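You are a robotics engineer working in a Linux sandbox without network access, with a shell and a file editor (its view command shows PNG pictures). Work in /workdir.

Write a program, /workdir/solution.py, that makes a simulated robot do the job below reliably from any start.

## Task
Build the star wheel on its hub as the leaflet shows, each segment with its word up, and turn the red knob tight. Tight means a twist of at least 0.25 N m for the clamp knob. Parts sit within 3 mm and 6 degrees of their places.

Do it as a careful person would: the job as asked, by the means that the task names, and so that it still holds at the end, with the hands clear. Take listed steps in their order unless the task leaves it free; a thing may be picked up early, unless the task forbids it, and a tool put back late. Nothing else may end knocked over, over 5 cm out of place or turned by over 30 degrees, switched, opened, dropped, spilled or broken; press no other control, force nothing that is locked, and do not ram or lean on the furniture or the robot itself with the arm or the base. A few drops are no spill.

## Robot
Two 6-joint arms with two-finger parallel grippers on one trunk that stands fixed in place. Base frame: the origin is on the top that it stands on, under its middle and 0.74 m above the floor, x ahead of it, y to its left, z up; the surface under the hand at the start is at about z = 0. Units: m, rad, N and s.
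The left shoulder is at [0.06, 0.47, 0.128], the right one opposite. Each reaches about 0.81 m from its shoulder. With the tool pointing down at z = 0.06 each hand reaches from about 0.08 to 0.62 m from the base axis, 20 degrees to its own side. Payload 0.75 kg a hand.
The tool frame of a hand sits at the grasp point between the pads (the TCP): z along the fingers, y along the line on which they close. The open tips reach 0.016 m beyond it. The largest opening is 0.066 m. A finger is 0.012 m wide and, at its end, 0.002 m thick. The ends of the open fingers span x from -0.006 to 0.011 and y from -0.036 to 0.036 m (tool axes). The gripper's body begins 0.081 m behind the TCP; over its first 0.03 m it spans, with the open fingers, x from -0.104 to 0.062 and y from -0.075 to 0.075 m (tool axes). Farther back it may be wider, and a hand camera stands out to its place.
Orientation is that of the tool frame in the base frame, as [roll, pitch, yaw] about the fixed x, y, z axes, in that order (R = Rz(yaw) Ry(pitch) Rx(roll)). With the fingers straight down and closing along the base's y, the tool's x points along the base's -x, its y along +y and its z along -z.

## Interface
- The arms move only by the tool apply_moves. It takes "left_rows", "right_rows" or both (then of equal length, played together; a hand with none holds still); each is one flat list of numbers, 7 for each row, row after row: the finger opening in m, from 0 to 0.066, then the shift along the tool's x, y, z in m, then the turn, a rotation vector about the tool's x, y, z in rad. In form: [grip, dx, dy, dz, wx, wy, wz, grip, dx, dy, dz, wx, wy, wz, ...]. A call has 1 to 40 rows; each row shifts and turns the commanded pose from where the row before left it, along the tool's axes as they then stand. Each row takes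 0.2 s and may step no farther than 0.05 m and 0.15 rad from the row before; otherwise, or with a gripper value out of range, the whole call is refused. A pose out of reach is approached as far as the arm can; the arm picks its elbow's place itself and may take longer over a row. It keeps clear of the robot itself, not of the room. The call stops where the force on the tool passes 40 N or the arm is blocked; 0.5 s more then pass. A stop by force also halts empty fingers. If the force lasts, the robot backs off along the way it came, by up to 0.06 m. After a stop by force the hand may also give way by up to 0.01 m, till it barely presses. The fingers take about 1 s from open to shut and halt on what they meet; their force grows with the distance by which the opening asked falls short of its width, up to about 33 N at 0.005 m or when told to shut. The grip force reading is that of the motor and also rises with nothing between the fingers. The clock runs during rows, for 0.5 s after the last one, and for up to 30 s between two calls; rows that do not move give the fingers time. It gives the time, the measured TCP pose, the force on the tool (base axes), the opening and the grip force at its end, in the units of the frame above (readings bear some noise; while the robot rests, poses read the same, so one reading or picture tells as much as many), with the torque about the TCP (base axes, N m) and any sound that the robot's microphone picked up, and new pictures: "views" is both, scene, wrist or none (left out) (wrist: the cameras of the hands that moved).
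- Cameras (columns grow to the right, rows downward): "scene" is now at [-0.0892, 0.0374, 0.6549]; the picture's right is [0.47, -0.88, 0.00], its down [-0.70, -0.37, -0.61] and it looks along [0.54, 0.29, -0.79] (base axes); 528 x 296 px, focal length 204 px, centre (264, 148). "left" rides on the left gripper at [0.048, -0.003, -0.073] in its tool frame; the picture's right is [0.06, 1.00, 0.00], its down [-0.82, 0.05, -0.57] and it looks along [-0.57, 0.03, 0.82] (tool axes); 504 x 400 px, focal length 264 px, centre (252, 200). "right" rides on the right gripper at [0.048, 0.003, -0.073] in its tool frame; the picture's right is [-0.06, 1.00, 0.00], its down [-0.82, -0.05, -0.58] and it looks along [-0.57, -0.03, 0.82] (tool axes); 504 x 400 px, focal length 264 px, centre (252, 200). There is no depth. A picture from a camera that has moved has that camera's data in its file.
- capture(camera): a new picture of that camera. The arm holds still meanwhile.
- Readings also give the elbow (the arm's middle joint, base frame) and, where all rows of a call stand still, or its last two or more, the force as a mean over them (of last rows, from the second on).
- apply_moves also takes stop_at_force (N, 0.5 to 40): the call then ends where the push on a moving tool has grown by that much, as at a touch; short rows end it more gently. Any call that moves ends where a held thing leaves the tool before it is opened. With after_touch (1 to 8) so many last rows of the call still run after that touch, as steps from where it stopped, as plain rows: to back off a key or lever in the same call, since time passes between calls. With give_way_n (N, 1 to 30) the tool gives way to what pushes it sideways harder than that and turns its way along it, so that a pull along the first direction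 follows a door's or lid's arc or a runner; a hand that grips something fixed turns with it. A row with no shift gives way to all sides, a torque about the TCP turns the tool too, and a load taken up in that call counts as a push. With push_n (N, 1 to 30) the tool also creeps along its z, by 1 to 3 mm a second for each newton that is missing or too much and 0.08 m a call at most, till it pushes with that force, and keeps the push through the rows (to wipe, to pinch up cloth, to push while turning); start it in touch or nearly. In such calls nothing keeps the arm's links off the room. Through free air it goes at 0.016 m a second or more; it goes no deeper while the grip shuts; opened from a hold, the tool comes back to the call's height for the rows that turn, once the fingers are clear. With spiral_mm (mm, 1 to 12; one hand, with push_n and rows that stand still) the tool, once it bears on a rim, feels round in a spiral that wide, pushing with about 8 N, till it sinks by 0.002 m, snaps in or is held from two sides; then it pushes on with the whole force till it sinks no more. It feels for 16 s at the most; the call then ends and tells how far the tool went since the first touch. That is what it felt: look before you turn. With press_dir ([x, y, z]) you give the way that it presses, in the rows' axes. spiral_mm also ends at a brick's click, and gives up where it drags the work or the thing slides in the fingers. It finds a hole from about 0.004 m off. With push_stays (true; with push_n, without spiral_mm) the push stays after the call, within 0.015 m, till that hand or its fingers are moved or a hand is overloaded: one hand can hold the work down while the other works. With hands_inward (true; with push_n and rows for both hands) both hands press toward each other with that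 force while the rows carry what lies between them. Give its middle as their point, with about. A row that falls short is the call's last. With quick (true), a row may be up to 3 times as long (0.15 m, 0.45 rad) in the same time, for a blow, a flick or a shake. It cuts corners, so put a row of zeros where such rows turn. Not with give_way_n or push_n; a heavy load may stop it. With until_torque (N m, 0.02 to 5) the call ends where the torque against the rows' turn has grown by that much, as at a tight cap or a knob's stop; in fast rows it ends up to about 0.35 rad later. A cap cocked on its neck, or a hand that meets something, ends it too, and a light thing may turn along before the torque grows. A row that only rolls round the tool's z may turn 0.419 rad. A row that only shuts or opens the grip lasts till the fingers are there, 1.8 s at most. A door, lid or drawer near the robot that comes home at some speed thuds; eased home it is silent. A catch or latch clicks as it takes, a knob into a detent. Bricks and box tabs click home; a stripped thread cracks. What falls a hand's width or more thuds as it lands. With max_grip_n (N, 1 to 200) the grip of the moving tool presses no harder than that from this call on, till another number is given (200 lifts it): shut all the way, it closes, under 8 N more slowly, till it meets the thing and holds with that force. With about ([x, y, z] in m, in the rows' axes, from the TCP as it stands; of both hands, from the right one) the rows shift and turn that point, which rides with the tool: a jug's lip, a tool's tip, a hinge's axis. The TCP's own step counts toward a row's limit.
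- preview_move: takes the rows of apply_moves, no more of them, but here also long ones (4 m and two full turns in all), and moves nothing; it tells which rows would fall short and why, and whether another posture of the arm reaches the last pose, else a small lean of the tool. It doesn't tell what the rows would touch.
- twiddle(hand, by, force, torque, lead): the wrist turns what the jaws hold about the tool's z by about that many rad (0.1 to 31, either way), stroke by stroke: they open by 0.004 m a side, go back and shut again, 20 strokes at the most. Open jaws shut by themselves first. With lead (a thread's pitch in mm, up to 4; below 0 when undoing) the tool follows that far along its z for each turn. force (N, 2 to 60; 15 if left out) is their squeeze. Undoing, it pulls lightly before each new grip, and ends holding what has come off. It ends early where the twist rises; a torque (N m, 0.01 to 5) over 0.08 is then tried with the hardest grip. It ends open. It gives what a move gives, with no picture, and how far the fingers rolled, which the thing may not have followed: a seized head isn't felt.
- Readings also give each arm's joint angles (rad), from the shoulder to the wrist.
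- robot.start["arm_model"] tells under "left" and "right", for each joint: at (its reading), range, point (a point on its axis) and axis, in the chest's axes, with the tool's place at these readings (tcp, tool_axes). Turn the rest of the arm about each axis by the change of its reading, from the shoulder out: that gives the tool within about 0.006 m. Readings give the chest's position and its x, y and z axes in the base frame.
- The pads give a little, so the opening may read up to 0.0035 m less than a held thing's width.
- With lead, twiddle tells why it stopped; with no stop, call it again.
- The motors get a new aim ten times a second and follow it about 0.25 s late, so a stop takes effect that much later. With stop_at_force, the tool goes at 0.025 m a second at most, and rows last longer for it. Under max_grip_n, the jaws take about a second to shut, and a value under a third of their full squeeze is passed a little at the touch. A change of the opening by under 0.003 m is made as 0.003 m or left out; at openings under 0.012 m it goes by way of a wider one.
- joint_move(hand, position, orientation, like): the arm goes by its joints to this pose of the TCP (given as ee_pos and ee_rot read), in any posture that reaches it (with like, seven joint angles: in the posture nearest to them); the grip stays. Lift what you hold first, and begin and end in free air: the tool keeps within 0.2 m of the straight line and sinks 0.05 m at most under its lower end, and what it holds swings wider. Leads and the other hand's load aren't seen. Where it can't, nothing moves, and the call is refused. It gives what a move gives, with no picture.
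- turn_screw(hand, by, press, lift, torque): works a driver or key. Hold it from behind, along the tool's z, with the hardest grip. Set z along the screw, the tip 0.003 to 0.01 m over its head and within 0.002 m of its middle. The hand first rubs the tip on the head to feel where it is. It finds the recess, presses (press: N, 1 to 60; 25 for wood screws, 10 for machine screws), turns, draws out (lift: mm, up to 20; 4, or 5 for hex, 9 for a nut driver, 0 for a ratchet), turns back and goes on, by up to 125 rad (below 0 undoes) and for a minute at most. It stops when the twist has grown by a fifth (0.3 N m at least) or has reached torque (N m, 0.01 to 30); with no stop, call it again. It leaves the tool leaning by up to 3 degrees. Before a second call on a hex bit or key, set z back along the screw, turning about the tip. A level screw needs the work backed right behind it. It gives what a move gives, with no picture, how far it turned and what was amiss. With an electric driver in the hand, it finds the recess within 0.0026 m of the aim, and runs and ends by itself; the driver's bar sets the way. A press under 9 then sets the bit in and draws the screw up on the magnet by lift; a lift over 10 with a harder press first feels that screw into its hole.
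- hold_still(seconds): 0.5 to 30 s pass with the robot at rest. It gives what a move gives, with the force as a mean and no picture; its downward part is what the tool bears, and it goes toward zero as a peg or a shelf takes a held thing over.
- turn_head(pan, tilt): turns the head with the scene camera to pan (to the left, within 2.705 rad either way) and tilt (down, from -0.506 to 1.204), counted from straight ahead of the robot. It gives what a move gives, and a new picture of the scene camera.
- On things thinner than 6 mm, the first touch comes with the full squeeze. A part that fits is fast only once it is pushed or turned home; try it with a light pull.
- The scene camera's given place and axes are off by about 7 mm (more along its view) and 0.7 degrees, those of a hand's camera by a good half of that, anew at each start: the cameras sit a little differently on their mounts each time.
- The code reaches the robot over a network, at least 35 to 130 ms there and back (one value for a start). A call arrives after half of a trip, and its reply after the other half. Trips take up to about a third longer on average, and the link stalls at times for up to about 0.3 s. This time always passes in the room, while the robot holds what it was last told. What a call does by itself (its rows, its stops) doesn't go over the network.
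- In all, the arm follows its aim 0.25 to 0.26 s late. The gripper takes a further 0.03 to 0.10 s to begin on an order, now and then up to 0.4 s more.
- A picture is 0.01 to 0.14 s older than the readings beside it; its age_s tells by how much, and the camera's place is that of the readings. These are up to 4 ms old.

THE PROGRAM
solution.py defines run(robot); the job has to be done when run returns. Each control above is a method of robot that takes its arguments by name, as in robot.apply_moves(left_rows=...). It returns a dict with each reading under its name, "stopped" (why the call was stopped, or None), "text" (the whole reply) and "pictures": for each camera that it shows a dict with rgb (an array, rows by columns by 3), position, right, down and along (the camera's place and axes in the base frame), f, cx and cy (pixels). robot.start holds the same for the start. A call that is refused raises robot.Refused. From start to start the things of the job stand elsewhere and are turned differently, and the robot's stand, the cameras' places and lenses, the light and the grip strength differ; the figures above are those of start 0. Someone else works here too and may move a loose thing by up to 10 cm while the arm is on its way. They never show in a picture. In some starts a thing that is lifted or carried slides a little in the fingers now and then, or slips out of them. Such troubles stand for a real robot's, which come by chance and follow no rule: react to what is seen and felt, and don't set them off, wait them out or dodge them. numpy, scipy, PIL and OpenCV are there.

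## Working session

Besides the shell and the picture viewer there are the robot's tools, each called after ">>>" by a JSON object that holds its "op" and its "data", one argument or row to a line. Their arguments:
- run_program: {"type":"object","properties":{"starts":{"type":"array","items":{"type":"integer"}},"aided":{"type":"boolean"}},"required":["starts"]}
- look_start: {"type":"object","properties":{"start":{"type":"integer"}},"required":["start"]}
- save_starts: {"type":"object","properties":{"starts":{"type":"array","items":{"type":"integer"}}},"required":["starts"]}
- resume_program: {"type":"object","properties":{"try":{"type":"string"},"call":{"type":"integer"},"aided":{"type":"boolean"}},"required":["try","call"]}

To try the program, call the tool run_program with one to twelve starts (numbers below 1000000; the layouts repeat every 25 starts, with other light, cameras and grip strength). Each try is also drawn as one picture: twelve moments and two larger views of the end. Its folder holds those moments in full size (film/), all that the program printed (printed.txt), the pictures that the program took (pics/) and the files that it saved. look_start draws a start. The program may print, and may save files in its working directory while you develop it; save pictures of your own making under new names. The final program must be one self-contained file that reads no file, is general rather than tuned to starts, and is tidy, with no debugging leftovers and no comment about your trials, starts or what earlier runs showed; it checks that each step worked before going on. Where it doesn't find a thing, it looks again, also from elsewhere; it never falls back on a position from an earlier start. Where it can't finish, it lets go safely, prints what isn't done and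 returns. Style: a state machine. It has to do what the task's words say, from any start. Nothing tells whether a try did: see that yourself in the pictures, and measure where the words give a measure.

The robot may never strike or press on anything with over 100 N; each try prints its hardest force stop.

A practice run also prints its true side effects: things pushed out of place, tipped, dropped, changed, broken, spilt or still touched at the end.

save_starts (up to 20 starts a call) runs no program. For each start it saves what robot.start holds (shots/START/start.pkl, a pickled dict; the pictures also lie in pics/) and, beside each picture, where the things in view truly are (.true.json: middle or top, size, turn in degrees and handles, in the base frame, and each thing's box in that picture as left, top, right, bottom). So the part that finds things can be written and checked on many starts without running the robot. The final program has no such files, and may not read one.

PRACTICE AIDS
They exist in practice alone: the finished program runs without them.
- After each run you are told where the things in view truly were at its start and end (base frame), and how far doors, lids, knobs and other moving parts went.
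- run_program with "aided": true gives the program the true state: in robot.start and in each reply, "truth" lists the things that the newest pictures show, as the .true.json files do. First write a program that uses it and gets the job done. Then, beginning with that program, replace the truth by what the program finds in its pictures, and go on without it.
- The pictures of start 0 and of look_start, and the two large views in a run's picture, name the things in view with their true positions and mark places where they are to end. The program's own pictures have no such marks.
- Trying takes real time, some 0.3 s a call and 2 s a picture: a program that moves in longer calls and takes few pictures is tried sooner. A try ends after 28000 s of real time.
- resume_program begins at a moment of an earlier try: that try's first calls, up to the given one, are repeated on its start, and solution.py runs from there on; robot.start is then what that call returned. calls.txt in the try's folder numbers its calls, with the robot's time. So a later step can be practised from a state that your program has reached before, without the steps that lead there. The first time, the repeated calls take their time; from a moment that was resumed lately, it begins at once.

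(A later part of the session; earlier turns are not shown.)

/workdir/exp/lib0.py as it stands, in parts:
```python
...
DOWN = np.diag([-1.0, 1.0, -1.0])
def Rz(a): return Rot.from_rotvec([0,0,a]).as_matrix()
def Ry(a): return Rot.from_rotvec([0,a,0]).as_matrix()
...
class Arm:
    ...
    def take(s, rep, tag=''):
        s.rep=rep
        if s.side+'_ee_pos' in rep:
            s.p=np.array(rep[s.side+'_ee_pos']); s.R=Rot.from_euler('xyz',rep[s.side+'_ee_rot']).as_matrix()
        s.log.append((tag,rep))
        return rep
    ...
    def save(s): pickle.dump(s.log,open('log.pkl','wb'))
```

View /workdir/view/a.png

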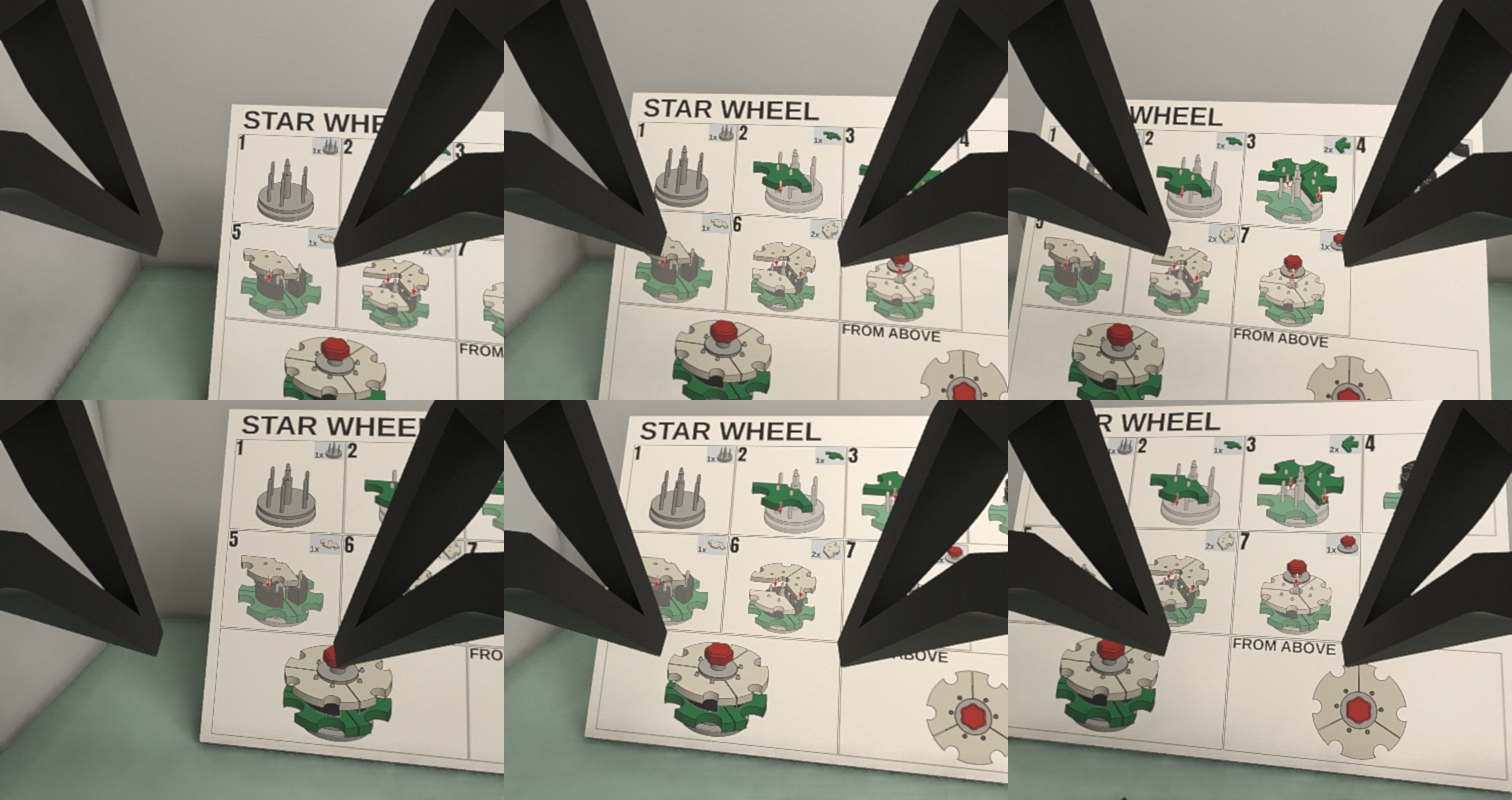

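View /workdir/view/b.png

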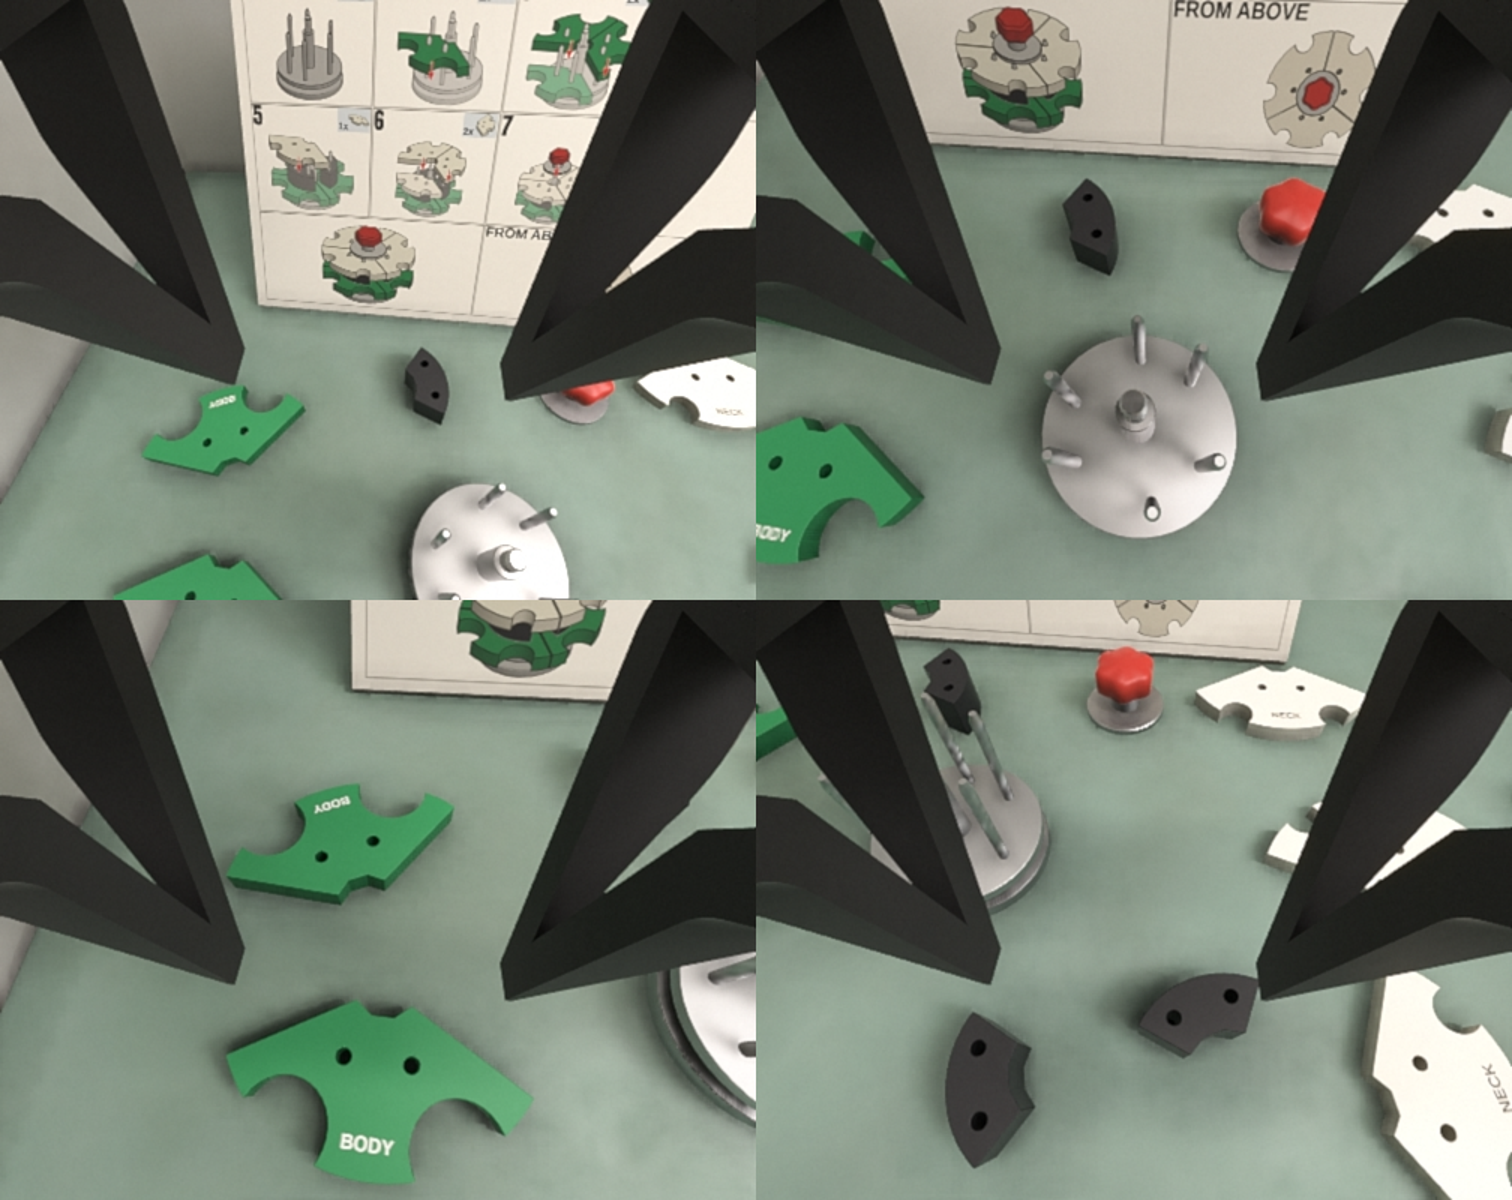

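```bash
cd /workdir; cat > exp/kin.py <<'E'
def rotm(v): return Rot.from_rotvec(v).as_matrix()
def rotv(R): return Rot.from_matrix(R).as_rotvec()
def pose(R,p):
    T=np.eye(4);T[:3,:3]=R;T[:3,3]=p;return T
def inv(T): return pose(T[:3,:3].T,-T[:3,:3].T@T[:3,3])
class Kin:
    J=[0,1,3,4,5,6]
    def __init__(s,start,side='left'):
        m=start['arm_model'][side];c=np.array(start['chest position'])
        s.at=np.array(m['at'])[s.J];s.pt=np.array(m['point'])[s.J]+c;s.ax=np.array(m['axis'])[s.J]
        s.ax/=np.linalg.norm(s.ax,axis=1)[:,None]
        s.rng=np.array(m['range'])[s.J]
        u,_,v=np.linalg.svd(np.array(m['tool_axes']).T)
        s.T0=pose(u@v,np.array(m['tcp'])+c)
    def fk(s,q,jac=False):
        T=np.eye(4);A=[];P=[]
        for a,p,d in zip(s.ax,s.pt,q-s.at):
            A.append(T[:3,:3]@a);P.append(T[:3,:3]@p+T[:3,3])
            R=rotm(a*d);T=T@pose(R,p-R@p)
        T=T@s.T0
        if not jac: return T
        A=np.array(A);P=np.array(P)
        return T,np.vstack([np.cross(A,T[:3,3]-P).T,A.T])
    def ik(s,T,q):
        q=np.array(q,float)
        for _ in range(60):
            F,J=s.fk(q,True)
            e=np.r_[T[:3,3]-F[:3,3],rotv(T[:3,:3]@F[:3,:3].T)]
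            if np.abs(e).max()<1e-6: break
            d=np.linalg.solve(J.T@J+1e-6*np.eye(6),J.T@e)
            q+=d*min(1,0.3/np.abs(d).max())
        return q,np.abs(e).max()
E
cat > tools/t1.py <<'E'
exec(open('exp/lib0.py').read());exec(open('exp/kin.py').read())
L=pickle.load(open('runs/004_start0/log.pkl','rb'))
k=Kin(L[0][1])
for tag,r in L:
    q=np.array(r['left_joint angles'])[k.J]
    T=k.fk(q);R=Rot.from_euler('xyz',r['left_ee_rot']).as_matrix()
    s=''
    if 'left' in r.get('pictures',{}):
        p=r['pictures']['left'];C=pose(np.array([p['right'],p['down'],p['along']]).T,p['position'])
        X=inv(pose(R,r['left_ee_pos']))@C; s=(X[:3,3],rotv(X[:3,:3]))
    print(tag,(T[:3,3]-r['left_ee_pos'])*1000,rotv(T[:3,:3]@R.T),s)
print(k.fk(np.zeros(6)))
print(L[3][1].keys()); print(L[3][1]['truth'])
for i in range(6):
    s=pickle.load(open(f'shots/{i}/start.pkl','rb'));p=s['pictures']['left'];R=Rot.from_euler('xyz',s['left_ee_rot']).as_matrix()
    C=pose(np.array([p['right'],p['down'],p['along']]).T,p['position']);X=inv(pose(R,s['left_ee_pos']))@C; print(X[:3,3],rotv(X[:3,:3]),Kin(s).fk(np.zeros(6))[:3,3])
E
python3 tools/t1.py; python3 -c "
import pickle,numpy as np
from PIL import Image
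ims=[pickle.load(open(f'shots/{i}/start.pkl','rb'))['pictures']['left']['rgb'] for i in range(12)]
Image.fromarray(np.vstack([np.hstack(ims[r*4:r*4+4]) for r in range(3)])).save('view/a.png')"
```

```text
start [0.0608 0.2051 0.434 ] [-0.0001 -0.0007  0.0007] (array([ 0.0467, -0.0025, -0.073 ]), array([-0.4895, -0.4598,  1.4593]))
leaf [-0.1804 -0.1805 -0.5875] [-0.0017  0.0009  0.0001] (array([ 0.0472, -0.0023, -0.0724]), array([-0.4897, -0.4604,  1.4593]))
leaf [-0.0571  0.2967 -0.0151] [ 0.0003 -0.0004  0.0015] (array([ 0.0472, -0.0025, -0.0724]), array([-0.4909, -0.4585,  1.4592]))
leaf [ 0.0214 -0.2625  0.0458] [ 0.0003 -0.0007 -0.    ] (array([ 0.0469, -0.0027, -0.0725]), array([-0.4917, -0.4598,  1.4587]))
leaf [ 0.1093 -0.1264 -0.0891] [-0.0012 -0.0006  0.001 ] (array([ 0.047 , -0.0028, -0.0725]), array([-0.4905, -0.46  ,  1.4584]))
leaf [0.1594 0.1997 0.4345] [-0.0006 -0.0021  0.0014] (array([ 0.0472, -0.0026, -0.0723]), array([-0.4913, -0.4599,  1.4594]))
leaf [-0.1715  0.5104 -0.065 ] [-0.0005  0.      0.0036] (array([ 0.047 , -0.0026, -0.0725]), array([-0.4914, -0.4587,  1.4589]))
up [ 0.0665 -0.1278 -0.2527] [ 0.0007 -0.0008 -0.0008] (array([ 0.0467, -0.0025, -0.0732]), array([-0.4905, -0.4607,  1.4601]))
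again [ 0.0596 -0.0415  0.0561] [-0.0015 -0.0017  0.0002] 
again [-0.067  -0.0445 -0.2672] [-0.0004  0.0012 -0.0001] 
 [-0.067   0.0555 -0.2672] [-0.0004  0.0012 -0.0001] 
 [ 0.1411 -0.0983  0.2285] [-0.0013 -0.0006 -0.0001] 
over [0.3141 0.0957 0.0364] [ 0.0005 -0.0011 -0.0019] 
look [-0.4736  0.1091  0.1755] [-0.0006  0.0002  0.0008] (array([ 0.047 , -0.0025, -0.0729]), array([-0.4891, -0.4602,  1.4583]))
over [-0.2401 -0.0815 -0.5062] [ 0.0018  0.0017 -0.002 ] 
over [-0.4189 -0.0936 -0.1905] [-0.0009  0.001  -0.0001] 
look [-0.6395  0.1086 -0.1477] [0.001  0.0002 0.0008] (array([ 0.0471, -0.0026, -0.0731]), array([-0.4912, -0.4605,  1.4582]))
over [-0.2717 -0.0367 -0.1664] [-0.0001  0.0005  0.0014] 
over [-0.0441 -0.0507 -0.5802] [ 0.0012  0.0018 -0.0001] 
look [-0.336   0.0447  0.211 ] [ 0.0001  0.     -0.0006] (array([ 0.0468, -0.0026, -0.073 ]), array([-0.4898, -0.46  ,  1.4599]))
over [-0.3622 -0.2673 -0.3373] [-0.001   0.0014 -0.0004] 
over [-0.0328  0.3964 -0.2977] [0.0014 0.001  0.0009] 
look [-0.3624 -0.2231  0.1024] [-0.0002  0.0005 -0.0005] (array([ 0.0467, -0.0027, -0.0733]), array([-0.4905, -0.4599,  1.4589]))
over [-0.1529 -0.3517  0.0086] [-0.0017  0.0005 -0.0013] 
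[[ 1.      0.0007 -0.0009  0.1193]
 [-0.0007  1.      0.0001  0.47  ]
 [ 0.0009 -0.0001  1.      0.9276]
 [ 0.      0.      0.      1.    ]]
dict_keys(['stopped', 'text', 'clock', 'left_ee_pos', 'left_ee_rot', 'left_force', 'left_ft_torque', 'left_width', 'left_grip_force', 'left_joint angles', 'left_elbow', 'right_ee_pos', 'right_ee_rot', 'right_force', 'right_ft_torque', 'right_width', 'right_grip_force', 'right_joint angles', 'right_elbow', "left joints allow a turn about the tool's z of", 'chest position', 'chest axes', 'head pan, tilt', 'truth', 'pictures'])
[{'name': 'star wheel hub', 'centre': [0.367, 0.235, 0.046], 'size': [0.1, 0.1, 0.092], 'yaw': -53.0, 'tilt': 0, 'foot_top_z': [0.0, 0.092]}, {'name': 'green star segment', 'centre': [0.2, 0.386, 0.007], 'size': [0.127, 0.066, 0.014], 'yaw': -172.0, 'tilt': 0, 'foot_top_z': [0.0, 0.014]}, {'name': 'spacer block', 'centre': [0.27, 0.095, 0.014], 'size': [0.062, 0.031, 0.028], 'yaw': 113.0, 'tilt': 0, 'foot_top_z': [0.0, 0.028]}, {'name': 'white star segment', 'centre': [0.241, -0.02, 0.006], 'size': [0.127, 0.066, 0.012], 'yaw': 11.0, 'tilt': 0, 'foot_top_z': [0.0, 0.012]}, {'name': 'green star segment', 'centre': [0.329, 0.411, 0.007], 'size': [0.127, 0.066, 0.014], 'yaw': -95.0, 'tilt': 0, 'foot_top_z': [0.0, 0.014]}, {'name': 'spacer block', 'centre': [0.491, 0.273, 0.014], 'size': [0.062, 0.031, 0.028], 'yaw': 17.0, 'tilt': 0, 'foot_top_z': [0.0, 0.028]}, {'name': 'white star segment', 'centre': [0.379, -0.009, 0.006], 'size': [0.127, 0.066, 0.012], 'yaw': 100.0, 'tilt': 0, 'foot_top_z': [0.0, 0.012]}, {'name': 'green star segment', 'centre': [0.449, 0.434, 0.007], 'size': [0.127, 0.066, 0.014], 'yaw': 112.0, 'tilt': 0, 'foot_top_z': [0.0, 0.014]}, {'name': 'spacer block', 'centre': [0.234, 0.19, 0.014], 'size':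 [0.062, 0.031, 0.028], 'yaw': -166.0, 'tilt': 0, 'foot_top_z': [0.0, 0.028]}, {'name': 'white star segment', 'centre': [0.503, 0.03, 0.006], 'size': [0.127, 0.066, 0.012], 'yaw': -89.0, 'tilt': 0, 'foot_top_z': [0.0, 0.012]}, {'name': 'clamp knob', 'centre': [0.498, 0.147, 0.018], 'size': [0.058, 0.058, 0.036], 'yaw': 88.0, 'tilt': 0, 'foot_top_z': [0.0, 0.036]}, {'name': 'star wheel leaflet', 'centre': [0.66, 0.224, 0.133], 'size': [0.42, 0.193, 0.265], 'yaw': -93.0, 'tilt': 0, 'foot_top_z': [0.0, 0.265]}, {'name': 'solenoid coil', 'centre': [0.396, -0.268, 0.015], 'size': [0.028, 0.061, 0.03], 'yaw': -90.0, 'tilt': 0, 'foot_top_z': [0.0, 0.03]}, {'name': 'valve island leaflet', 'centre': [0.666, -0.452, 0.133], 'size': [0.42, 0.193, 0.265], 'yaw': -90.0, 'tilt': 0, 'foot_top_z': [0.0, 0.265]}, {'name': 'blue valve', 'centre': [0.292, -0.268, 0.013], 'size': [0.028, 0.064, 0.026], 'yaw': -90.0, 'tilt': 0, 'foot_top_z': [0.0, 0.026]}, {'name': 'fittings block', 'centre': [0.432, -0.698, 0.01], 'size': [0.13, 0.1, 0.019], 'yaw': -90.0, 'tilt': 0, 'foot_top_z': [0.0, 0.019]}]
[ 0.0467 -0.0025 -0.073 ] [-0.4895 -0.4598  1.4593] [0.1193 0.47   0.9276]
[ 0.0486 -0.0034 -0.0732] [-0.4901 -0.4616  1.4599] [0.1196 0.47   0.9278]
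[ 0.0477 -0.0042 -0.0731] [-0.4904 -0.4643  1.4601] [0.1194 0.4699 0.9276]
[ 0.0484 -0.0028 -0.073 ] [-0.4889 -0.4612  1.4585] [0.1197 0.4701 0.9278]
[ 0.0468 -0.0031 -0.073 ] [-0.4912 -0.4593  1.4585] [0.1195 0.4699 0.9278]
[ 0.0478 -0.0037 -0.0729] [-0.4888 -0.4616  1.4612] [0.1196 0.47   0.928 ]
```

View /workdir/view/a.png

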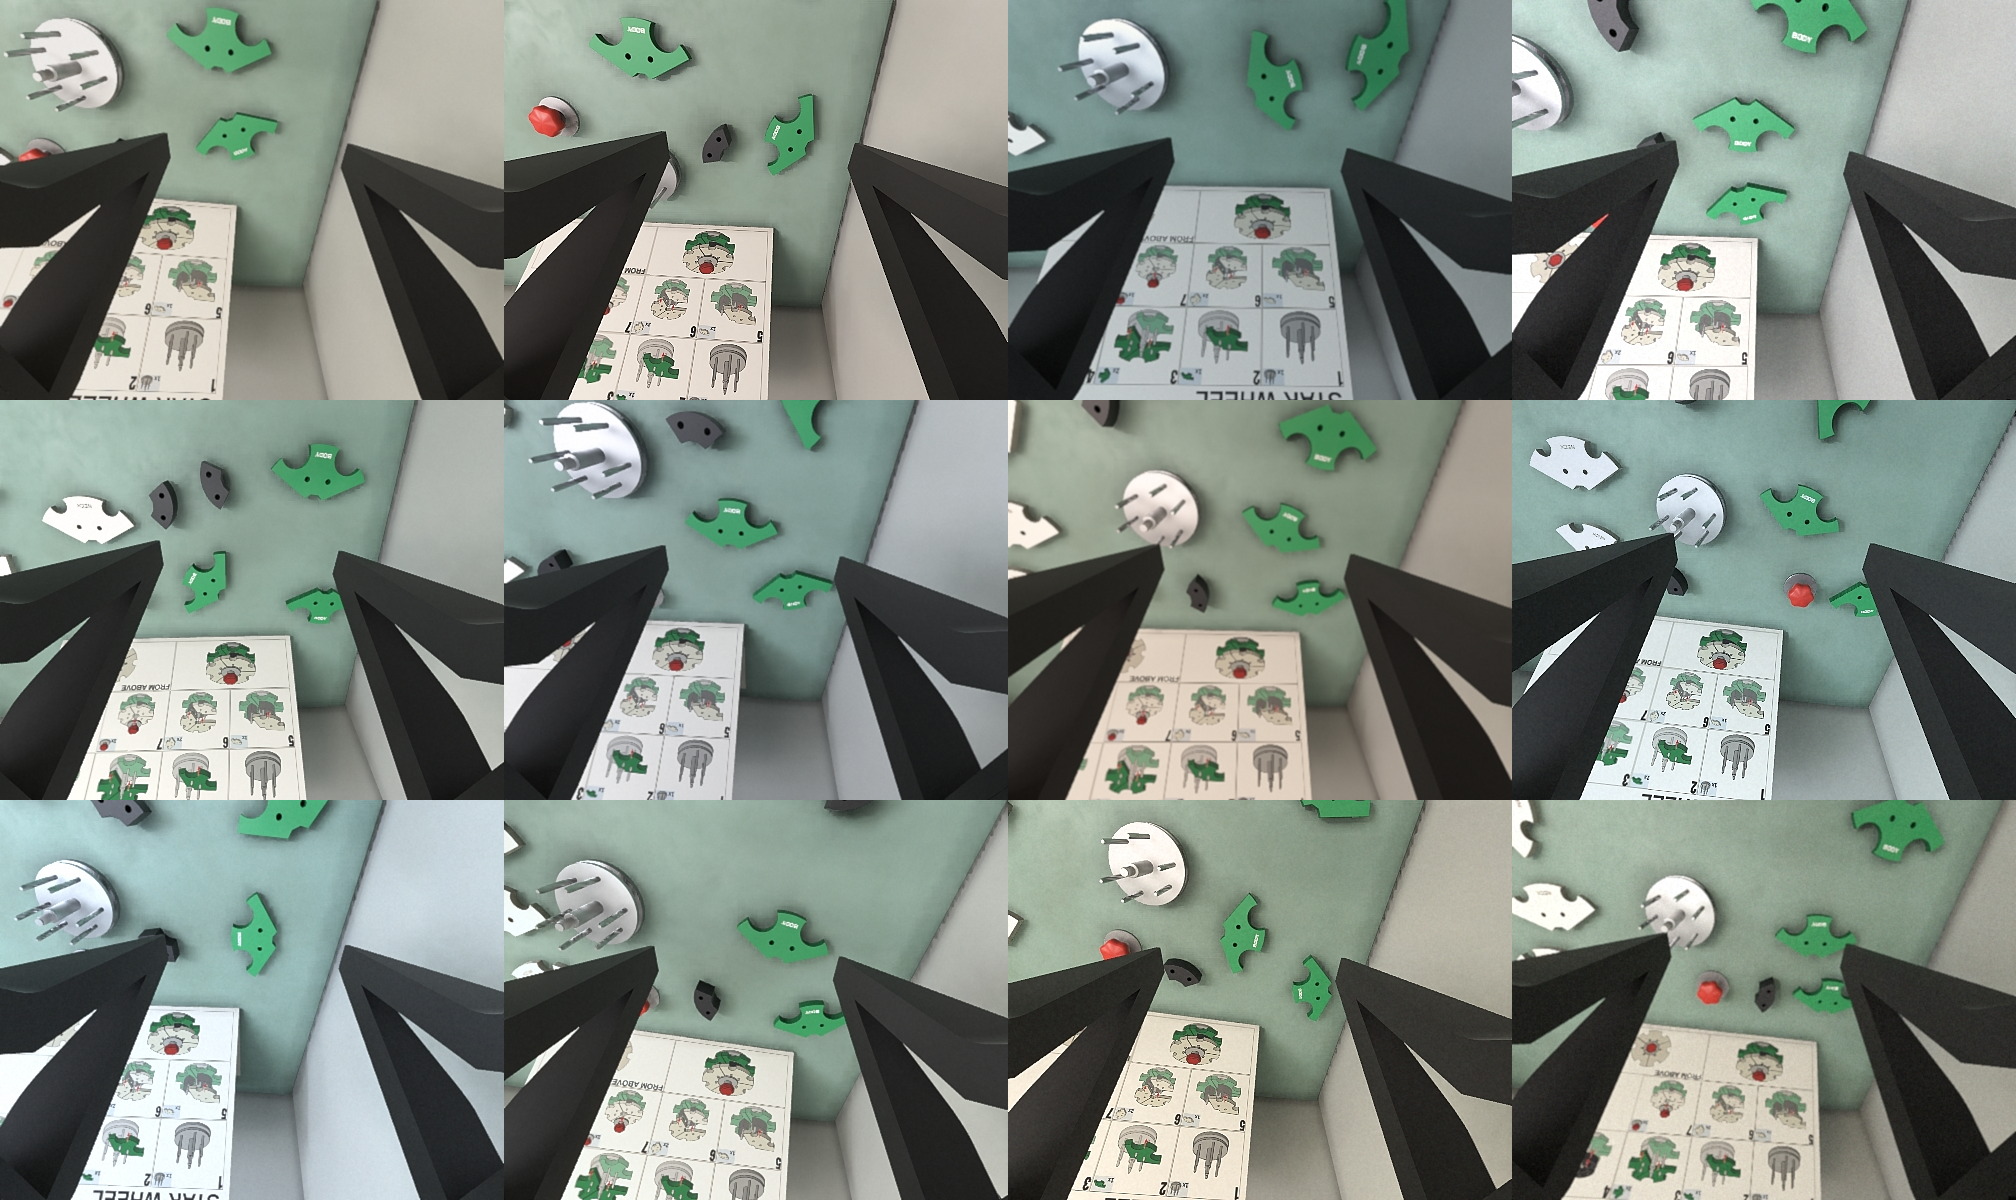

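```bash
cd /workdir; cat > exp/lib1.py <<'E'
class Arm2(Arm):
    def jm(s,T,tag='jm'):
        s.cmd=T.copy()
        rep=s.r.joint_move(hand=s.side,position=[float(x) for x in T[:3,3]],orientation=[float(x) for x in Rot.from_matrix(T[:3,:3]).as_euler('xyz')])
        rep['cmd']=s.cmd.copy();s.take(rep,tag);s.pr(tag);return rep
    def pr(s,tag):
        r=s.rep;k=s.side
        print(tag,'t',r['clock'],'cmd',s.cmd[:3,3],'err',np.round((s.p-s.cmd[:3,3])*1000,1),np.round(rotv(s.R@s.cmd[:3,:3].T)*1000),'F',r[k+'_force'],r[k+'_ft_torque'],'w',r[k+'_width'],r[k+'_grip_force'],r['stopped'] or '')
    def to(s,T,tag='',views=None,step=0.04,ang=0.12,quiet=False,hold=0,**kw):
        rows=s.rows(s.cmd[:3,3],s.cmd[:3,:3],T[:3,3],T[:3,:3],step,ang)+[s.grip,0,0,0,0,0,0]*hold
        if views: kw['views']=views
        rep=s.r.apply_moves(**{s.side+'_rows':rows},**kw)
        s.cmd=T.copy();rep['cmd']=s.cmd.copy();s.take(rep,tag)
        if not quiet: s.pr(tag)
        return rep
    def snap(s,tag,cam=None):
        rep=s.r.capture(camera=cam or s.side);rep['cmd']=s.cmd.copy();s.take(rep,tag);return rep
def look(target,dist,yaw,tilt):
    "tool pose whose camera sees target a bit above the fingertips"
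    R=Rz(yaw)@Ry(tilt)@DOWN
    cam=np.array([0.048,-0.003,-0.073]);d=np.array([-0.30,0.01,0.954])
    return pose(R,np.array(target)-R@(cam+d*dist))
E
cat > exp/e2.py <<'E'
def run(robot):
    t0=time.time()
    a=Arm2(robot);b=Arm2(robot,'right');b.log=a.log
    H=[0.367,0.235,0.05]
    a.jm(pose(DOWN,[0.37,0.235,0.2]))
    print(a.rep['text'])
    def shot(T,tag):
        a.to(T,tag,hold=1);a.snap(tag)
    for yaw in [-2.4,-1.6,-0.8,0,0.8,1.6]:
        for tilt in [0.3,-0.4]:
            shot(look(H,0.17,yaw,tilt),'hub')
    a.to(look(H,0.2,-0.6,-0.4))
    shot(look([0.367,0.235,0.06],0.16,-0.6,-0.9),'hubside')
    shot(look([0.367,0.235,0.08],0.135,-0.6,-0.9),'hubside')
    a.to(look(H,0.2,-0.6,-0.4))
    for tag,c in [('green',[0.329,0.411,0.014]),('spacer',[0.234,0.19,0.028]),('white',[0.241,-0.02,0.012]),('spacer',[0.27,0.095,0.028]),('knob',[0.498,0.147,0.03])]:
        az=np.arctan2(c[1]-0.47,c[0]-0.06)
        a.to(look(c,0.24,az,-0.2))
        for yaw,tilt,d in ([(0,0.3,0.14),(0.9,0.0,0.14),(-0.9,-0.3,0.14)] if tag not in('knob','white') else [(0,0,0.14),(0.6,-0.2,0.14),(-0.3,-0.6,0.17)]):
            shot(look(c,d,az+yaw,tilt),tag)
        a.to(look(c,0.24,az,-0.2))
    R=Ry(-0.55)@DOWN
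    for y,z in [(0.10,0.2),(0.18,0.2)]:
        shot(pose(R,[0.56,y,z]),'leaf')
    a.to(pose(DOWN,[0.33,0.1,0.16]))
    b.jm(look([0.33,0.1,0.2],0.22,np.pi/2,-1.2));b.snap('fing')
    shot(pose(Rz(-np.pi/2)@DOWN,[0.33,0.1,0.16]),'x');b.snap('fing')
    a.grip=0.0
    a.to(a.cmd,hold=5);a.snap('shut');b.snap('fing')
    a.grip=0.03
    a.to(a.cmd,hold=5);a.snap('half');b.snap('fing')
    b.jm(pose(DOWN,[0.39,-0.47,0.2]))
    a.grip=0.066
    T0=pose(DOWN,[0.37,0.235,0.15])
    a.to(T0)
    for ax in range(6):
        for v in list(range(0,7))+list(range(6,-7,-1))+list(range(-6,1)):
            d=np.zeros(6);d[ax]=v*(0.002 if ax<3 else 0.012)
            a.to(pose(rotm(d[3:])@DOWN,T0[:3,3]+d[:3]),f'id{ax}',quiet=True)
    print('real',time.time()-t0)
    a.save()
E
cat exp/lib0.py exp/kin.py exp/lib1.py exp/e2.py > solution.py
```

```text
(no output)
```

>>> {"op": "run_program", "data": {
  "starts": [0],
  "aided": true
}}

```text
start 0: the program ran to its end; ended at 244 s after 251 calls; force stops 0; side effects: none; picture: runs/005_start0/film.png
truly, at the start (base frame, m): star wheel hub middle [0.367, 0.235, 0.046], turned -53.0 degrees; green star segment middle [0.2, 0.386, 0.007], turned -172.0 degrees; spacer block middle [0.27, 0.095, 0.014], turned 113.0 degrees; white star segment middle [0.241, -0.02, 0.006], turned 11.0 degrees; green star segment middle [0.329, 0.411, 0.007], turned -95.0 degrees; spacer block middle [0.491, 0.273, 0.014], turned 17.0 degrees; white star segment middle [0.379, -0.009, 0.006], turned 100.0 degrees; green star segment middle [0.449, 0.434, 0.007], turned 112.0 degrees; spacer block middle [0.234, 0.19, 0.014], turned -166.0 degrees; white star segment middle [0.503, 0.03, 0.006], turned -89.0 degrees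; clamp knob middle [0.498, 0.147, 0.018], turned 88.0 degrees; solenoid coil middle [0.396, -0.268, 0.015], turned -90.0 degrees; valve island leaflet middle [0.666, -0.452, 0.133], turned -90.0 degrees; blue valve middle [0.292, -0.268, 0.013], turned -90.0 degrees; fittings block middle [0.432, -0.698, 0.01], turned -90.0 degrees; pressure gauge middle [0.46, -0.733, 0.039], turned -90.0 degrees
truly, at the end (base frame, m): star wheel hub middle [0.368, 0.289, 0.046], turned -80.0 degrees; green star segment middle [0.2, 0.386, 0.007], turned -172.0 degrees; spacer block middle [0.27, 0.095, 0.014], turned 113.0 degrees; white star segment middle [0.241, -0.02, 0.006], turned 11.0 degrees; green star segment middle [0.329, 0.411, 0.007], turned -95.0 degrees; spacer block middle [0.491, 0.273, 0.014], turned 17.0 degrees; white star segment middle [0.379, -0.009, 0.006], turned 100.0 degrees; green star segment middle [0.449, 0.434, 0.007], turned 112.0 degrees; spacer block middle [0.234, 0.19, 0.014], turned -166.0 degrees; white star segment middle [0.503, 0.03, 0.006], turned -89.0 degrees; clamp knob middle [0.498, 0.147, 0.018], turned 88.0 degrees; solenoid coil middle [0.396, -0.268, 0.015], turned -90.0 degrees; blue valve middle [0.292, -0.268, 0.013], turned -90.0 degrees; valve island leaflet middle [0.666, -0.452, 0.133], turned -90.0 degrees; fittings block middle [0.432, -0.698, 0.01], turned -90.0 degrees; pressure gauge middle [0.46, -0.733, 0.039], turned -90.0 degrees
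.0659 0.2 
 t 75.7 cmd [0.2439 0.1429 0.1761] err [ 95.  158.  -14.4] [ 46.  41. 549.] F [2.3, -0.7, 1.1] [-0.01, -0.05, 0.07] w 0.0659 0.0 
spacer t 77.5 cmd [0.2829 0.0752 0.0841] err [115.3 195.5 -17.6] [ 49.  41. 551.] F [-4.0, 2.4, -0.7] [-0.06, -0.02, 0.05] w 0.0659 0.2 
spacer t 79.9 cmd [0.2762 0.0956 0.0886] err [109.3 186.5 -20.4] [ 48.  51. 548.] F [3.1, -2.3, 0.2] [0.0, 0.06, -0.11] w 0.0659 0.1 
spacer t 84.0 cmd [0.2761 0.1056 0.0876] err [104.7 180.8 -13.8] [ 35.  43. 552.] F [0.6, -3.1, 2.1] [0.06, 0.07, 0.16] w 0.0659 0.0 
 t 86.2 cmd [0.2439 0.1429 0.1761] err [ 92.6 162.8 -19.3] [ 53.  56. 555.] F [-0.8, 0.2, -1.4] [-0.03, -0.05, -0.03] w 0.0659 0.0 
 t 88.0 cmd [0.4545 0.1798 0.1781] err [ 38.3 264.7 -21.8] [ 41.  50. 550.] F [-3.5, -0.1, -0.6] [-0.01, -0.02, -0.01] w 0.0659 0.0 
knob t 89.3 cmd [0.5038 0.1447 0.0906] err [ 46.2 295.1 -24.6] [ 37.  52. 549.] F [-4.9, -0.7, -0.1] [0.05, -0.16, -0.02] w 0.0659 0.1 
knob t 91.4 cmd [0.4919 0.1488 0.0905] err [ 49.9 295.  -27.1] [ 43.  65. 558.] F [3.9, -0.3, -0.6] [0.0, 0.05, 0.01] w 0.0659 0.0 
knob t 94.0 cmd [0.4677 0.1903 0.1019] err [ 31.7 270.8 -22. ] [ 35.  57. 550.] F [2.6, 0.1, -0.7] [-0.05, 0.04, 0.01] w 0.0659 0.0 
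 t 95.6 cmd [0.4545 0.1798 0.1781] err [ 40.8 267.  -20.3] [ 34.  51. 554.] F [-3.0, 0.8, -0.7] [-0.03, -0.02, 0.0] w 0.0659 0.0 
leaf t 97.8 cmd [0.56 0.1  0.2 ] err [ 69.7 336.2 -28.7] [ 41.  57. 551.] F [-5.6, 0.2, -1.8] [-0.01, 0.0, -0.05] w 0.0659 0.1 
leaf t 99.0 cmd [0.56 0.18 0.2 ] err [ 29.8 321.2 -33. ] [ 42.  63. 558.] F [4.6, -1.2, 1.3] [0.03, 0.03, 0.06] w 0.0659 0.0 
 t 101.1 cmd [0.33 0.1  0.16] err [107.6 215.5 -22.6] [ 51.  49. 546.] F [4.8, -1.4, -1.0] [0.05, -0.08, -0.03] w 0.0659 0.1 
jm t 103.5 cmd [ 0.3292 -0.0341  0.2328] err [ 1.7 -1.6 -5.6] [-13.   7.  -4.] F [0.1, -0.9, 1.5] [-0.04, 0.02, 0.01] w 0.0659 0.0 
x t 107.1 cmd [0.33 0.1  0.16] err [102.9 216.2 -22.4] [ 51.  53. 566.] F [-1.0, 0.6, -1.0] [-0.01, -0.05, 0.04] w 0.0659 0.1 
 t 109.8 cmd [0.33 0.1  0.16] err [102.8 216.1 -22.2] [ 51.  53. 565.] F [1.5, -0.8, 0.7] [0.03, 0.0, 0.06] w 0.0 25.4 
 t 112.1 cmd [0.33 0.1  0.16] err [103.2 215.8 -22.2] [ 49.  51. 563.] F [3.0, -0.5, 0.1] [0.07, 0.02, 0.07] w 0.03 0.1 
jm t 114.6 cmd [ 0.39 -0.47  0.2 ] err [ -2.3   2.  -12.1] [ 5. 40. 12.] F [0.1, 0.2, -1.8] [0.03, -0.03, 0.04] w 0.0659 0.1 
 t 118.0 cmd [0.37  0.235 0.15 ] err [ 25.7 212.  -14. ] [ 37.  54. 540.] F [3.0, -0.2, 0.0] [-0.01, 0.09, -0.03] w 0.0659 0.1 
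real 140.96299767494202
```

```bash
cd /workdir; d=$(ls -d runs/* | tail -1); echo $d; cut -c1-190 $d/printed.txt
```

```text
runs/005_start0
jm t 1.4 cmd [0.37  0.235 0.2  ] err [ 0.1  1.7 -2.4] [11.  7. -4.] F [1.0, -0.6, 1.9] [0.03, 0.02, -0.04] w 0.0659 0.1 
clock: 1.4
left_ee_pos: [0.3701, 0.2367, 0.1976]
left_ee_rot: [3.131, -0.007, 3.138]
left_force: [1.0, -0.6, 1.9]
left_ft_torque: [0.03, 0.02, -0.04]
left_width: 0.0659
left_grip_force: 0.1
left_joint angles: [0.648, 0.106, 0.0, 1.539, -0.003, 1.506, 0.644]
left_elbow: [0.1331, 0.415, 0.42]
right_ee_pos: [0.3949, -0.4697, 0.2021]
right_ee_rot: [3.141, -0.019, -3.135]
right_force: [0.2, -0.1, -0.4]
right_ft_torque: [-0.01, 0.0, 0.0]
right_width: 0.0659
right_grip_force: 0.1
right_joint angles: [0.002, -0.065, 0.0, 1.733, 0.0, 1.492, -0.007]
right_elbow: [0.0998, -0.4701, 0.4311]
chest position: [-0.0001, 0.0, 0.1279]
chest axes: [[1.0, 0.0, 0.0], [0.0, 1.0, 0.0], [0.0, 0.0, 1.0]]
head pan, tilt: [0.487, 0.909]
hub t 6.4 cmd [0.3506 0.2182 0.1361] err [-0.3  1.3 -9.3] [18. 17. 11.] F [2.7, -3.4, -0.1] [0.01, 0.05, 0.03] w 0.0659 0.2 
hub t 8.4 cmd [0.3955 0.2594 0.131 ] err [-4.9  3.  -5.8] [12. 15. -1.] F [-3.8, 1.0, -1.0] [0.03, -0.03, 0.02] w 0.0659 0.1 
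hub t 11.1 cmd [0.3676 0.2115 0.1361] err [-2.6  3.9 -7.7] [13. 16. -0.] F [-2.1, 2.9, -0.8] [-0.04, 0.03, -0.03] w 0.0659 0.0 
hub t 13.1 cmd [0.3694 0.2724 0.131 ] err [-0.2 -0.4 -8.1] [15. 26. -8.] F [3.2, -2.0, 0.2] [0.04, 0.03, 0.01] w 0.0659 0.2 
hub t 15.9 cmd [0.3843 0.2191 0.1361] err [-0.6  4.2 -8.1] [10. 20.  3.] F [-1.3, 1.7, -0.2] [-0.03, 0.04, -0.07] w 0.0659 0.0 
hub t 17.9 cmd [0.3418 0.2628 0.131 ] err [-0.6 -1.1 -7.8] [18. 20.  2.] F [1.6, -1.8, -0.1] [0.02, 0.05, 0.05] w 0.0659 0.1 
hub t 20.5 cmd [0.3905 0.2363 0.1361] err [-3.8  1.1 -7.8] [ 15.  11. -12.] F [-3.3, 1.9, -0.9] [-0.02, -0.09, -0.01] w 0.0659 0.0 
hub t 22.6 cmd [0.3295 0.2363 0.131 ] err [-0.6  2.9 -7.8] [20. 25.  7.] F [2.2, -2.6, 0.4] [0.02, 0.05, -0.03] w 0.0659 0.1 
hub t 25.2 cmd [0.3824 0.2528 0.1361] err [-4.8  0.3 -7.3] [ 14.  17. -13.] F [-2.8, 1.7, -0.7] [0.03, -0.09, -0.05] w 0.0659 0.2 
hub t 27.3 cmd [0.3399 0.209  0.131 ] err [ 0.2  0.8 -4.1] [-1.  6. -4.] F [-0.2, 0.3, 1.3] [-0.06, 0.04, -0.08] w 0.0659 0.1 
hub t 29.9 cmd [0.365  0.2584 0.1361] err [-0.9  0.6 -9.1] [17. 22. -3.] F [2.6, -2.1, 0.2] [0.06, 0.02, -0.04] w 0.0659 0.0 
hub t 31.9 cmd [0.3668 0.1975 0.131 ] err [-2.8  4.4 -6.6] [10. 19.  2.] F [-2.6, 2.9, -0.8] [-0.07, -0.03, -0.04] w 0.0659 0.1 
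 t 36.5 cmd [0.3206 0.268  0.1538] err [-1.9 -0.3 -7.2] [13. 19. -1.] F [0.9, -2.2, -0.7] [0.05, 0.05, 0.04] w 0.0659 0.0 
hubside t 38.2 cmd [0.3163 0.2714 0.1095] err [-0.5  2.1 -2.9] [32. 47.  2.] F [1.6, -1.5, 0.5] [0.04, 0.0, 0.01] w 0.0659 0.0 
hubside t 39.3 cmd [0.3357 0.2584 0.1206] err [-4.8  1.5 -5.7] [31. 48. -2.] F [-2.2, -0.5, -1.1] [-0.07, 0.0, -0.02] w 0.0659 0.1 
 t 41.0 cmd [0.3206 0.268  0.1538] err [-2.2  0.2 -5.1] [31. 46. -4.] F [-3.1, 0.8, -0.9] [-0.03, -0.03, 0.06] w 0.0659 0.0 
 t 42.6 cmd [0.2759 0.4233 0.1621] err [ 3.  -2.1  4.3] [24. 40. -1.] F [2.1, -0.7, 0.5] [0.01, -0.01, 0.05] w 0.0659 0.1 
green t 44.4 cmd [0.3524 0.4075 0.0701] err [-5.9 -1.1 -1. ] [25. 48. -2.] F [-3.3, 1.7, 0.1] [0.02, -0.08, 0.02] w 0.0659 0.1 
green t 46.8 cmd [0.3326 0.416  0.0746] err [-1.6  1.2  0.1] [19. 52.  1.] F [2.6, -0.3, -0.7] [-0.04, 0.06, -0.08] w 0.0659 0.1 
green t 50.8 cmd [0.3251 0.4226 0.0736] err [-3.1 -0.8  3.7] [21. 39.  1.] F [-0.4, -0.5, 0.1] [0.03, -0.05, 0.05] w 0.0659 0.0 
 t 53.1 cmd [0.2759 0.4233 0.1621] err [ 0.8 -0.6  0. ] [25. 60.  1.] F [0.1, 0.7, -2.0] [-0.01, -0.03, -0.02] w 0.0659 0.1 
 t 54.5 cmd [0.2057 0.2366 0.1761] err [ 50.1 127.1  -8.8] [ 45.  40. 550.] F [1.9, -0.6, 0.7] [0.04, 0.02, 0.0] w 0.0659 0.0 stopped in row 5 (left hand): the arm was blocked (upper arm on 
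spacer t 56.2 cmd [0.2478 0.1708 0.0841] err [ 71.7 161.6 -13.5] [ 44.  37. 548.] F [-3.1, 1.3, 0.5] [-0.01, -0.05, 0.0] w 0.0659 0.1 
spacer t 58.7 cmd [0.2401 0.1909 0.0886] err [ 67.2 154.9 -11.5] [ 46.  51. 551.] F [3.3, -0.4, -0.6] [-0.01, 0.09, -0.04] w 0.0659 0.1 
spacer t 62.7 cmd [0.2396 0.2009 0.0876] err [ 61.  150.6  -8.4] [ 35.  31. 550.] F [0.8, -0.5, 1.0] [0.01, -0.06, 0.02] w 0.0659 0.1 
 t 65.0 cmd [0.2057 0.2366 0.1761] err [ 48.4 129.1 -12.6] [ 46.  45. 551.] F [-0.5, 1.5, -1.0] [-0.04, -0.05, -0.05] w 0.0659 0.1 
 t 66.7 cmd [0.2227 0.0313 0.1601] err [153.5 171.  -21.2] [ 50.  39. 567.] F [-1.7, 1.4, -1.2] [0.04, -0.04, 0.02] w 0.0659 0.0 
white t 68.1 cmd [ 0.2446 -0.0251  0.0726] err [174.5 190.5 -22.9] [ 52.  40. 553.] F [-3.0, 2.9, -0.2] [-0.04, -0.08, 0.02] w 0.0659 0.1 
white t 70.1 cmd [ 0.2369 -0.0151  0.0725] err [175.2 188.7 -27.5] [ 58.  48. 556.] F [4.2, -1.7, -0.5] [0.02, 0.09, -0.01] w 0.0659 0.1 
white t 72.8 cmd [0.2395 0.0328 0.0839] err [145.3 175.2 -22.4] [ 51.  50. 541.] F [2.8, -2.9, -2.7] [0.04, 0.01, -0.01] w 0.0659 0.0 
 t 74.5 cmd [0.2227 0.0313 0.1601] err [154.2 171.7 -20. ] [ 45.  40. 556.] F [-1.6, 3.1, -1.3] [-0.04, -0.01, -0.05] w 0.0659 0.2 
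 t 75.7 cmd [0.2439 0.1429 0.1761] err [ 95.  158.  -14.4] [ 46.  41. 549.] F [2.3, -0.7, 1.1] [-0.01, -0.05, 0.07] w 0.0659 0.0 
spacer t 77.5 cmd [0.2829 0.0752 0.0841] err [115.3 195.5 -17.6] [ 49.  41. 551.] F [-4.0, 2.4, -0.7] [-0.06, -0.02, 0.05] w 0.0659 0.2 
spacer t 79.9 cmd [0.2762 0.0956 0.0886] err [109.3 186.5 -20.4] [ 48.  51. 548.] F [3.1, -2.3, 0.2] [0.0, 0.06, -0.11] w 0.0659 0.1 
spacer t 84.0 cmd [0.2761 0.1056 0.0876] err [104.7 180.8 -13.8] [ 35.  43. 552.] F [0.6, -3.1, 2.1] [0.06, 0.07, 0.16] w 0.0659 0.0 
 t 86.2 cmd [0.2439 0.1429 0.1761] err [ 92.6 162.8 -19.3] [ 53.  56. 555.] F [-0.8, 0.2, -1.4] [-0.03, -0.05, -0.03] w 0.0659 0.0 
 t 88.0 cmd [0.4545 0.1798 0.1781] err [ 38.3 264.7 -21.8] [ 41.  50. 550.] F [-3.5, -0.1, -0.6] [-0.01, -0.02, -0.01] w 0.0659 0.0 
knob t 89.3 cmd [0.5038 0.1447 0.0906] err [ 46.2 295.1 -24.6] [ 37.  52. 549.] F [-4.9, -0.7, -0.1] [0.05, -0.16, -0.02] w 0.0659 0.1 
knob t 91.4 cmd [0.4919 0.1488 0.0905] err [ 49.9 295.  -27.1] [ 43.  65. 558.] F [3.9, -0.3, -0.6] [0.0, 0.05, 0.01] w 0.0659 0.0 
knob t 94.0 cmd [0.4677 0.1903 0.1019] err [ 31.7 270.8 -22. ] [ 35.  57. 550.] F [2.6, 0.1, -0.7] [-0.05, 0.04, 0.01] w 0.0659 0.0 
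 t 95.6 cmd [0.4545 0.1798 0.1781] err [ 40.8 267.  -20.3] [ 34.  51. 554.] F [-3.0, 0.8, -0.7] [-0.03, -0.02, 0.0] w 0.0659 0.0 
leaf t 97.8 cmd [0.56 0.1  0.2 ] err [ 69.7 336.2 -28.7] [ 41.  57. 551.] F [-5.6, 0.2, -1.8] [-0.01, 0.0, -0.05] w 0.0659 0.1 
leaf t 99.0 cmd [0.56 0.18 0.2 ] err [ 29.8 321.2 -33. ] [ 42.  63. 558.] F [4.6, -1.2, 1.3] [0.03, 0.03, 0.06] w 0.0659 0.0 
 t 101.1 cmd [0.33 0.1  0.16] err [107.6 215.5 -22.6] [ 51.  49. 546.] F [4.8, -1.4, -1.0] [0.05, -0.08, -0.03] w 0.0659 0.1 
jm t 103.5 cmd [ 0.3292 -0.0341  0.2328] err [ 1.7 -1.6 -5.6] [-13.   7.  -4.] F [0.1, -0.9, 1.5] [-0.04, 0.02, 0.01] w 0.0659 0.0 
x t 107.1 cmd [0.33 0.1  0.16] err [102.9 216.2 -22.4] [ 51.  53. 566.] F [-1.0, 0.6, -1.0] [-0.01, -0.05, 0.04] w 0.0659 0.1 
 t 109.8 cmd [0.33 0.1  0.16] err [102.8 216.1 -22.2] [ 51.  53. 565.] F [1.5, -0.8, 0.7] [0.03, 0.0, 0.06] w 0.0 25.4 
 t 112.1 cmd [0.33 0.1  0.16] err [103.2 215.8 -22.2] [ 49.  51. 563.] F [3.0, -0.5, 0.1] [0.07, 0.02, 0.07] w 0.03 0.1 
jm t 114.6 cmd [ 0.39 -0.47  0.2 ] err [ -2.3   2.  -12.1] [ 5. 40. 12.] F [0.1, 0.2, -1.8] [0.03, -0.03, 0.04] w 0.0659 0.1 
 t 118.0 cmd [0.37  0.235 0.15 ] err [ 25.7 212.  -14. ] [ 37.  54. 540.] F [3.0, -0.2, 0.0] [-0.01, 0.09, -0.03] w 0.0659 0.1 
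real 140.96299767494202
```

```bash
cd /workdir; cat > tools/t2.py <<'E'
exec(open('exp/lib0.py').read());exec(open('exp/kin.py').read())
from PIL import Image
L=pickle.load(open('runs/005_start0/log.pkl','rb'))
last=None;ims=[]
for i,(tag,r) in enumerate(L):
    h=[(t['centre'],t['yaw']) for t in r.get('truth',[]) if 'hub' in t['name']]
    if h and h!=last: print(i,tag,r.get('clock'),h);last=h
    t=r['text'].split('clock')[0]
    if t.strip() and 'clock' in r: print(i,tag,t)
    if r.get('stopped'): print(r['text'])
    if tag.startswith('hub') and 'left' in r.get('pictures',{}): ims.append(r['pictures']['left']['rgb'])
print(L[3][1].keys(),L[3][1]['text'])
ims+=[ims[0]*0]*2
Image.fromarray(np.vstack([np.hstack(ims[r*4:r*4+4]) for r in range(4)])).save('view/a.png')
E
python3 tools/t2.py
```

```text
0 start 0.0 [([0.367, 0.235, 0.046], -53.0)]
clock: 54.5
left_ee_pos: [0.2558, 0.3637, 0.1673]
left_ee_rot: [3.135, 0.141, 2.676]
left_force: [1.9, -0.6, 0.7]
left_ft_torque: [0.04, 0.02, 0.0]
left_width: 0.0659
left_grip_force: 0.0
left_joint angles: [0.51, -0.531, 0.0, 2.276, -0.014, 1.258, 0.047]
left_elbow: [-0.0279, 0.519, 0.417]
right_ee_pos: [0.3948, -0.47, 0.202]
right_ee_rot: [3.141, -0.019, -3.135]
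right_force: [-0.9, 0.8, 0.2]
right_ft_torque: [-0.02, -0.02, -0.05]
right_width: 0.0659
right_grip_force: 0.1
right_joint angles: [0.0, -0.065, 0.0, 1.733, 0.0, 1.492, -0.007]
right_elbow: [0.0998, -0.4701, 0.4311]
left joints allow a turn about the tool's z of: [2.967, -2.967]
the left upper arm leant on something, up to 29 N
chest position: [-0.0001, 0.0, 0.1279]
chest axes: [[1.0, -0.0001, 0.0], [0.0001, 1.0, 0.0], [0.0, 0.0, 1.0]]
head pan, tilt: [0.487, 0.909]
stops so far: 1
stopped in row 5 (left hand): the arm was blocked (upper arm on something outside); the commanded pose is now the measured one
51 white 70.1 [([0.366, 0.235, 0.046], -53.0)]
53 white 72.8 [([0.383, 0.26, 0.046], -59.0)]
55  74.5 [([0.381, 0.259, 0.046], -62.0)]
59 spacer 79.9 [([0.392, 0.269, 0.046], -46.0)]
61 spacer 84.0 [([0.368, 0.289, 0.046], -79.0)]
63  86.2 [([0.368, 0.289, 0.046], -80.0)]
dict_keys(['stopped', 'text', 'taken', 'truth', 'pictures', 'cmd']) taken
```

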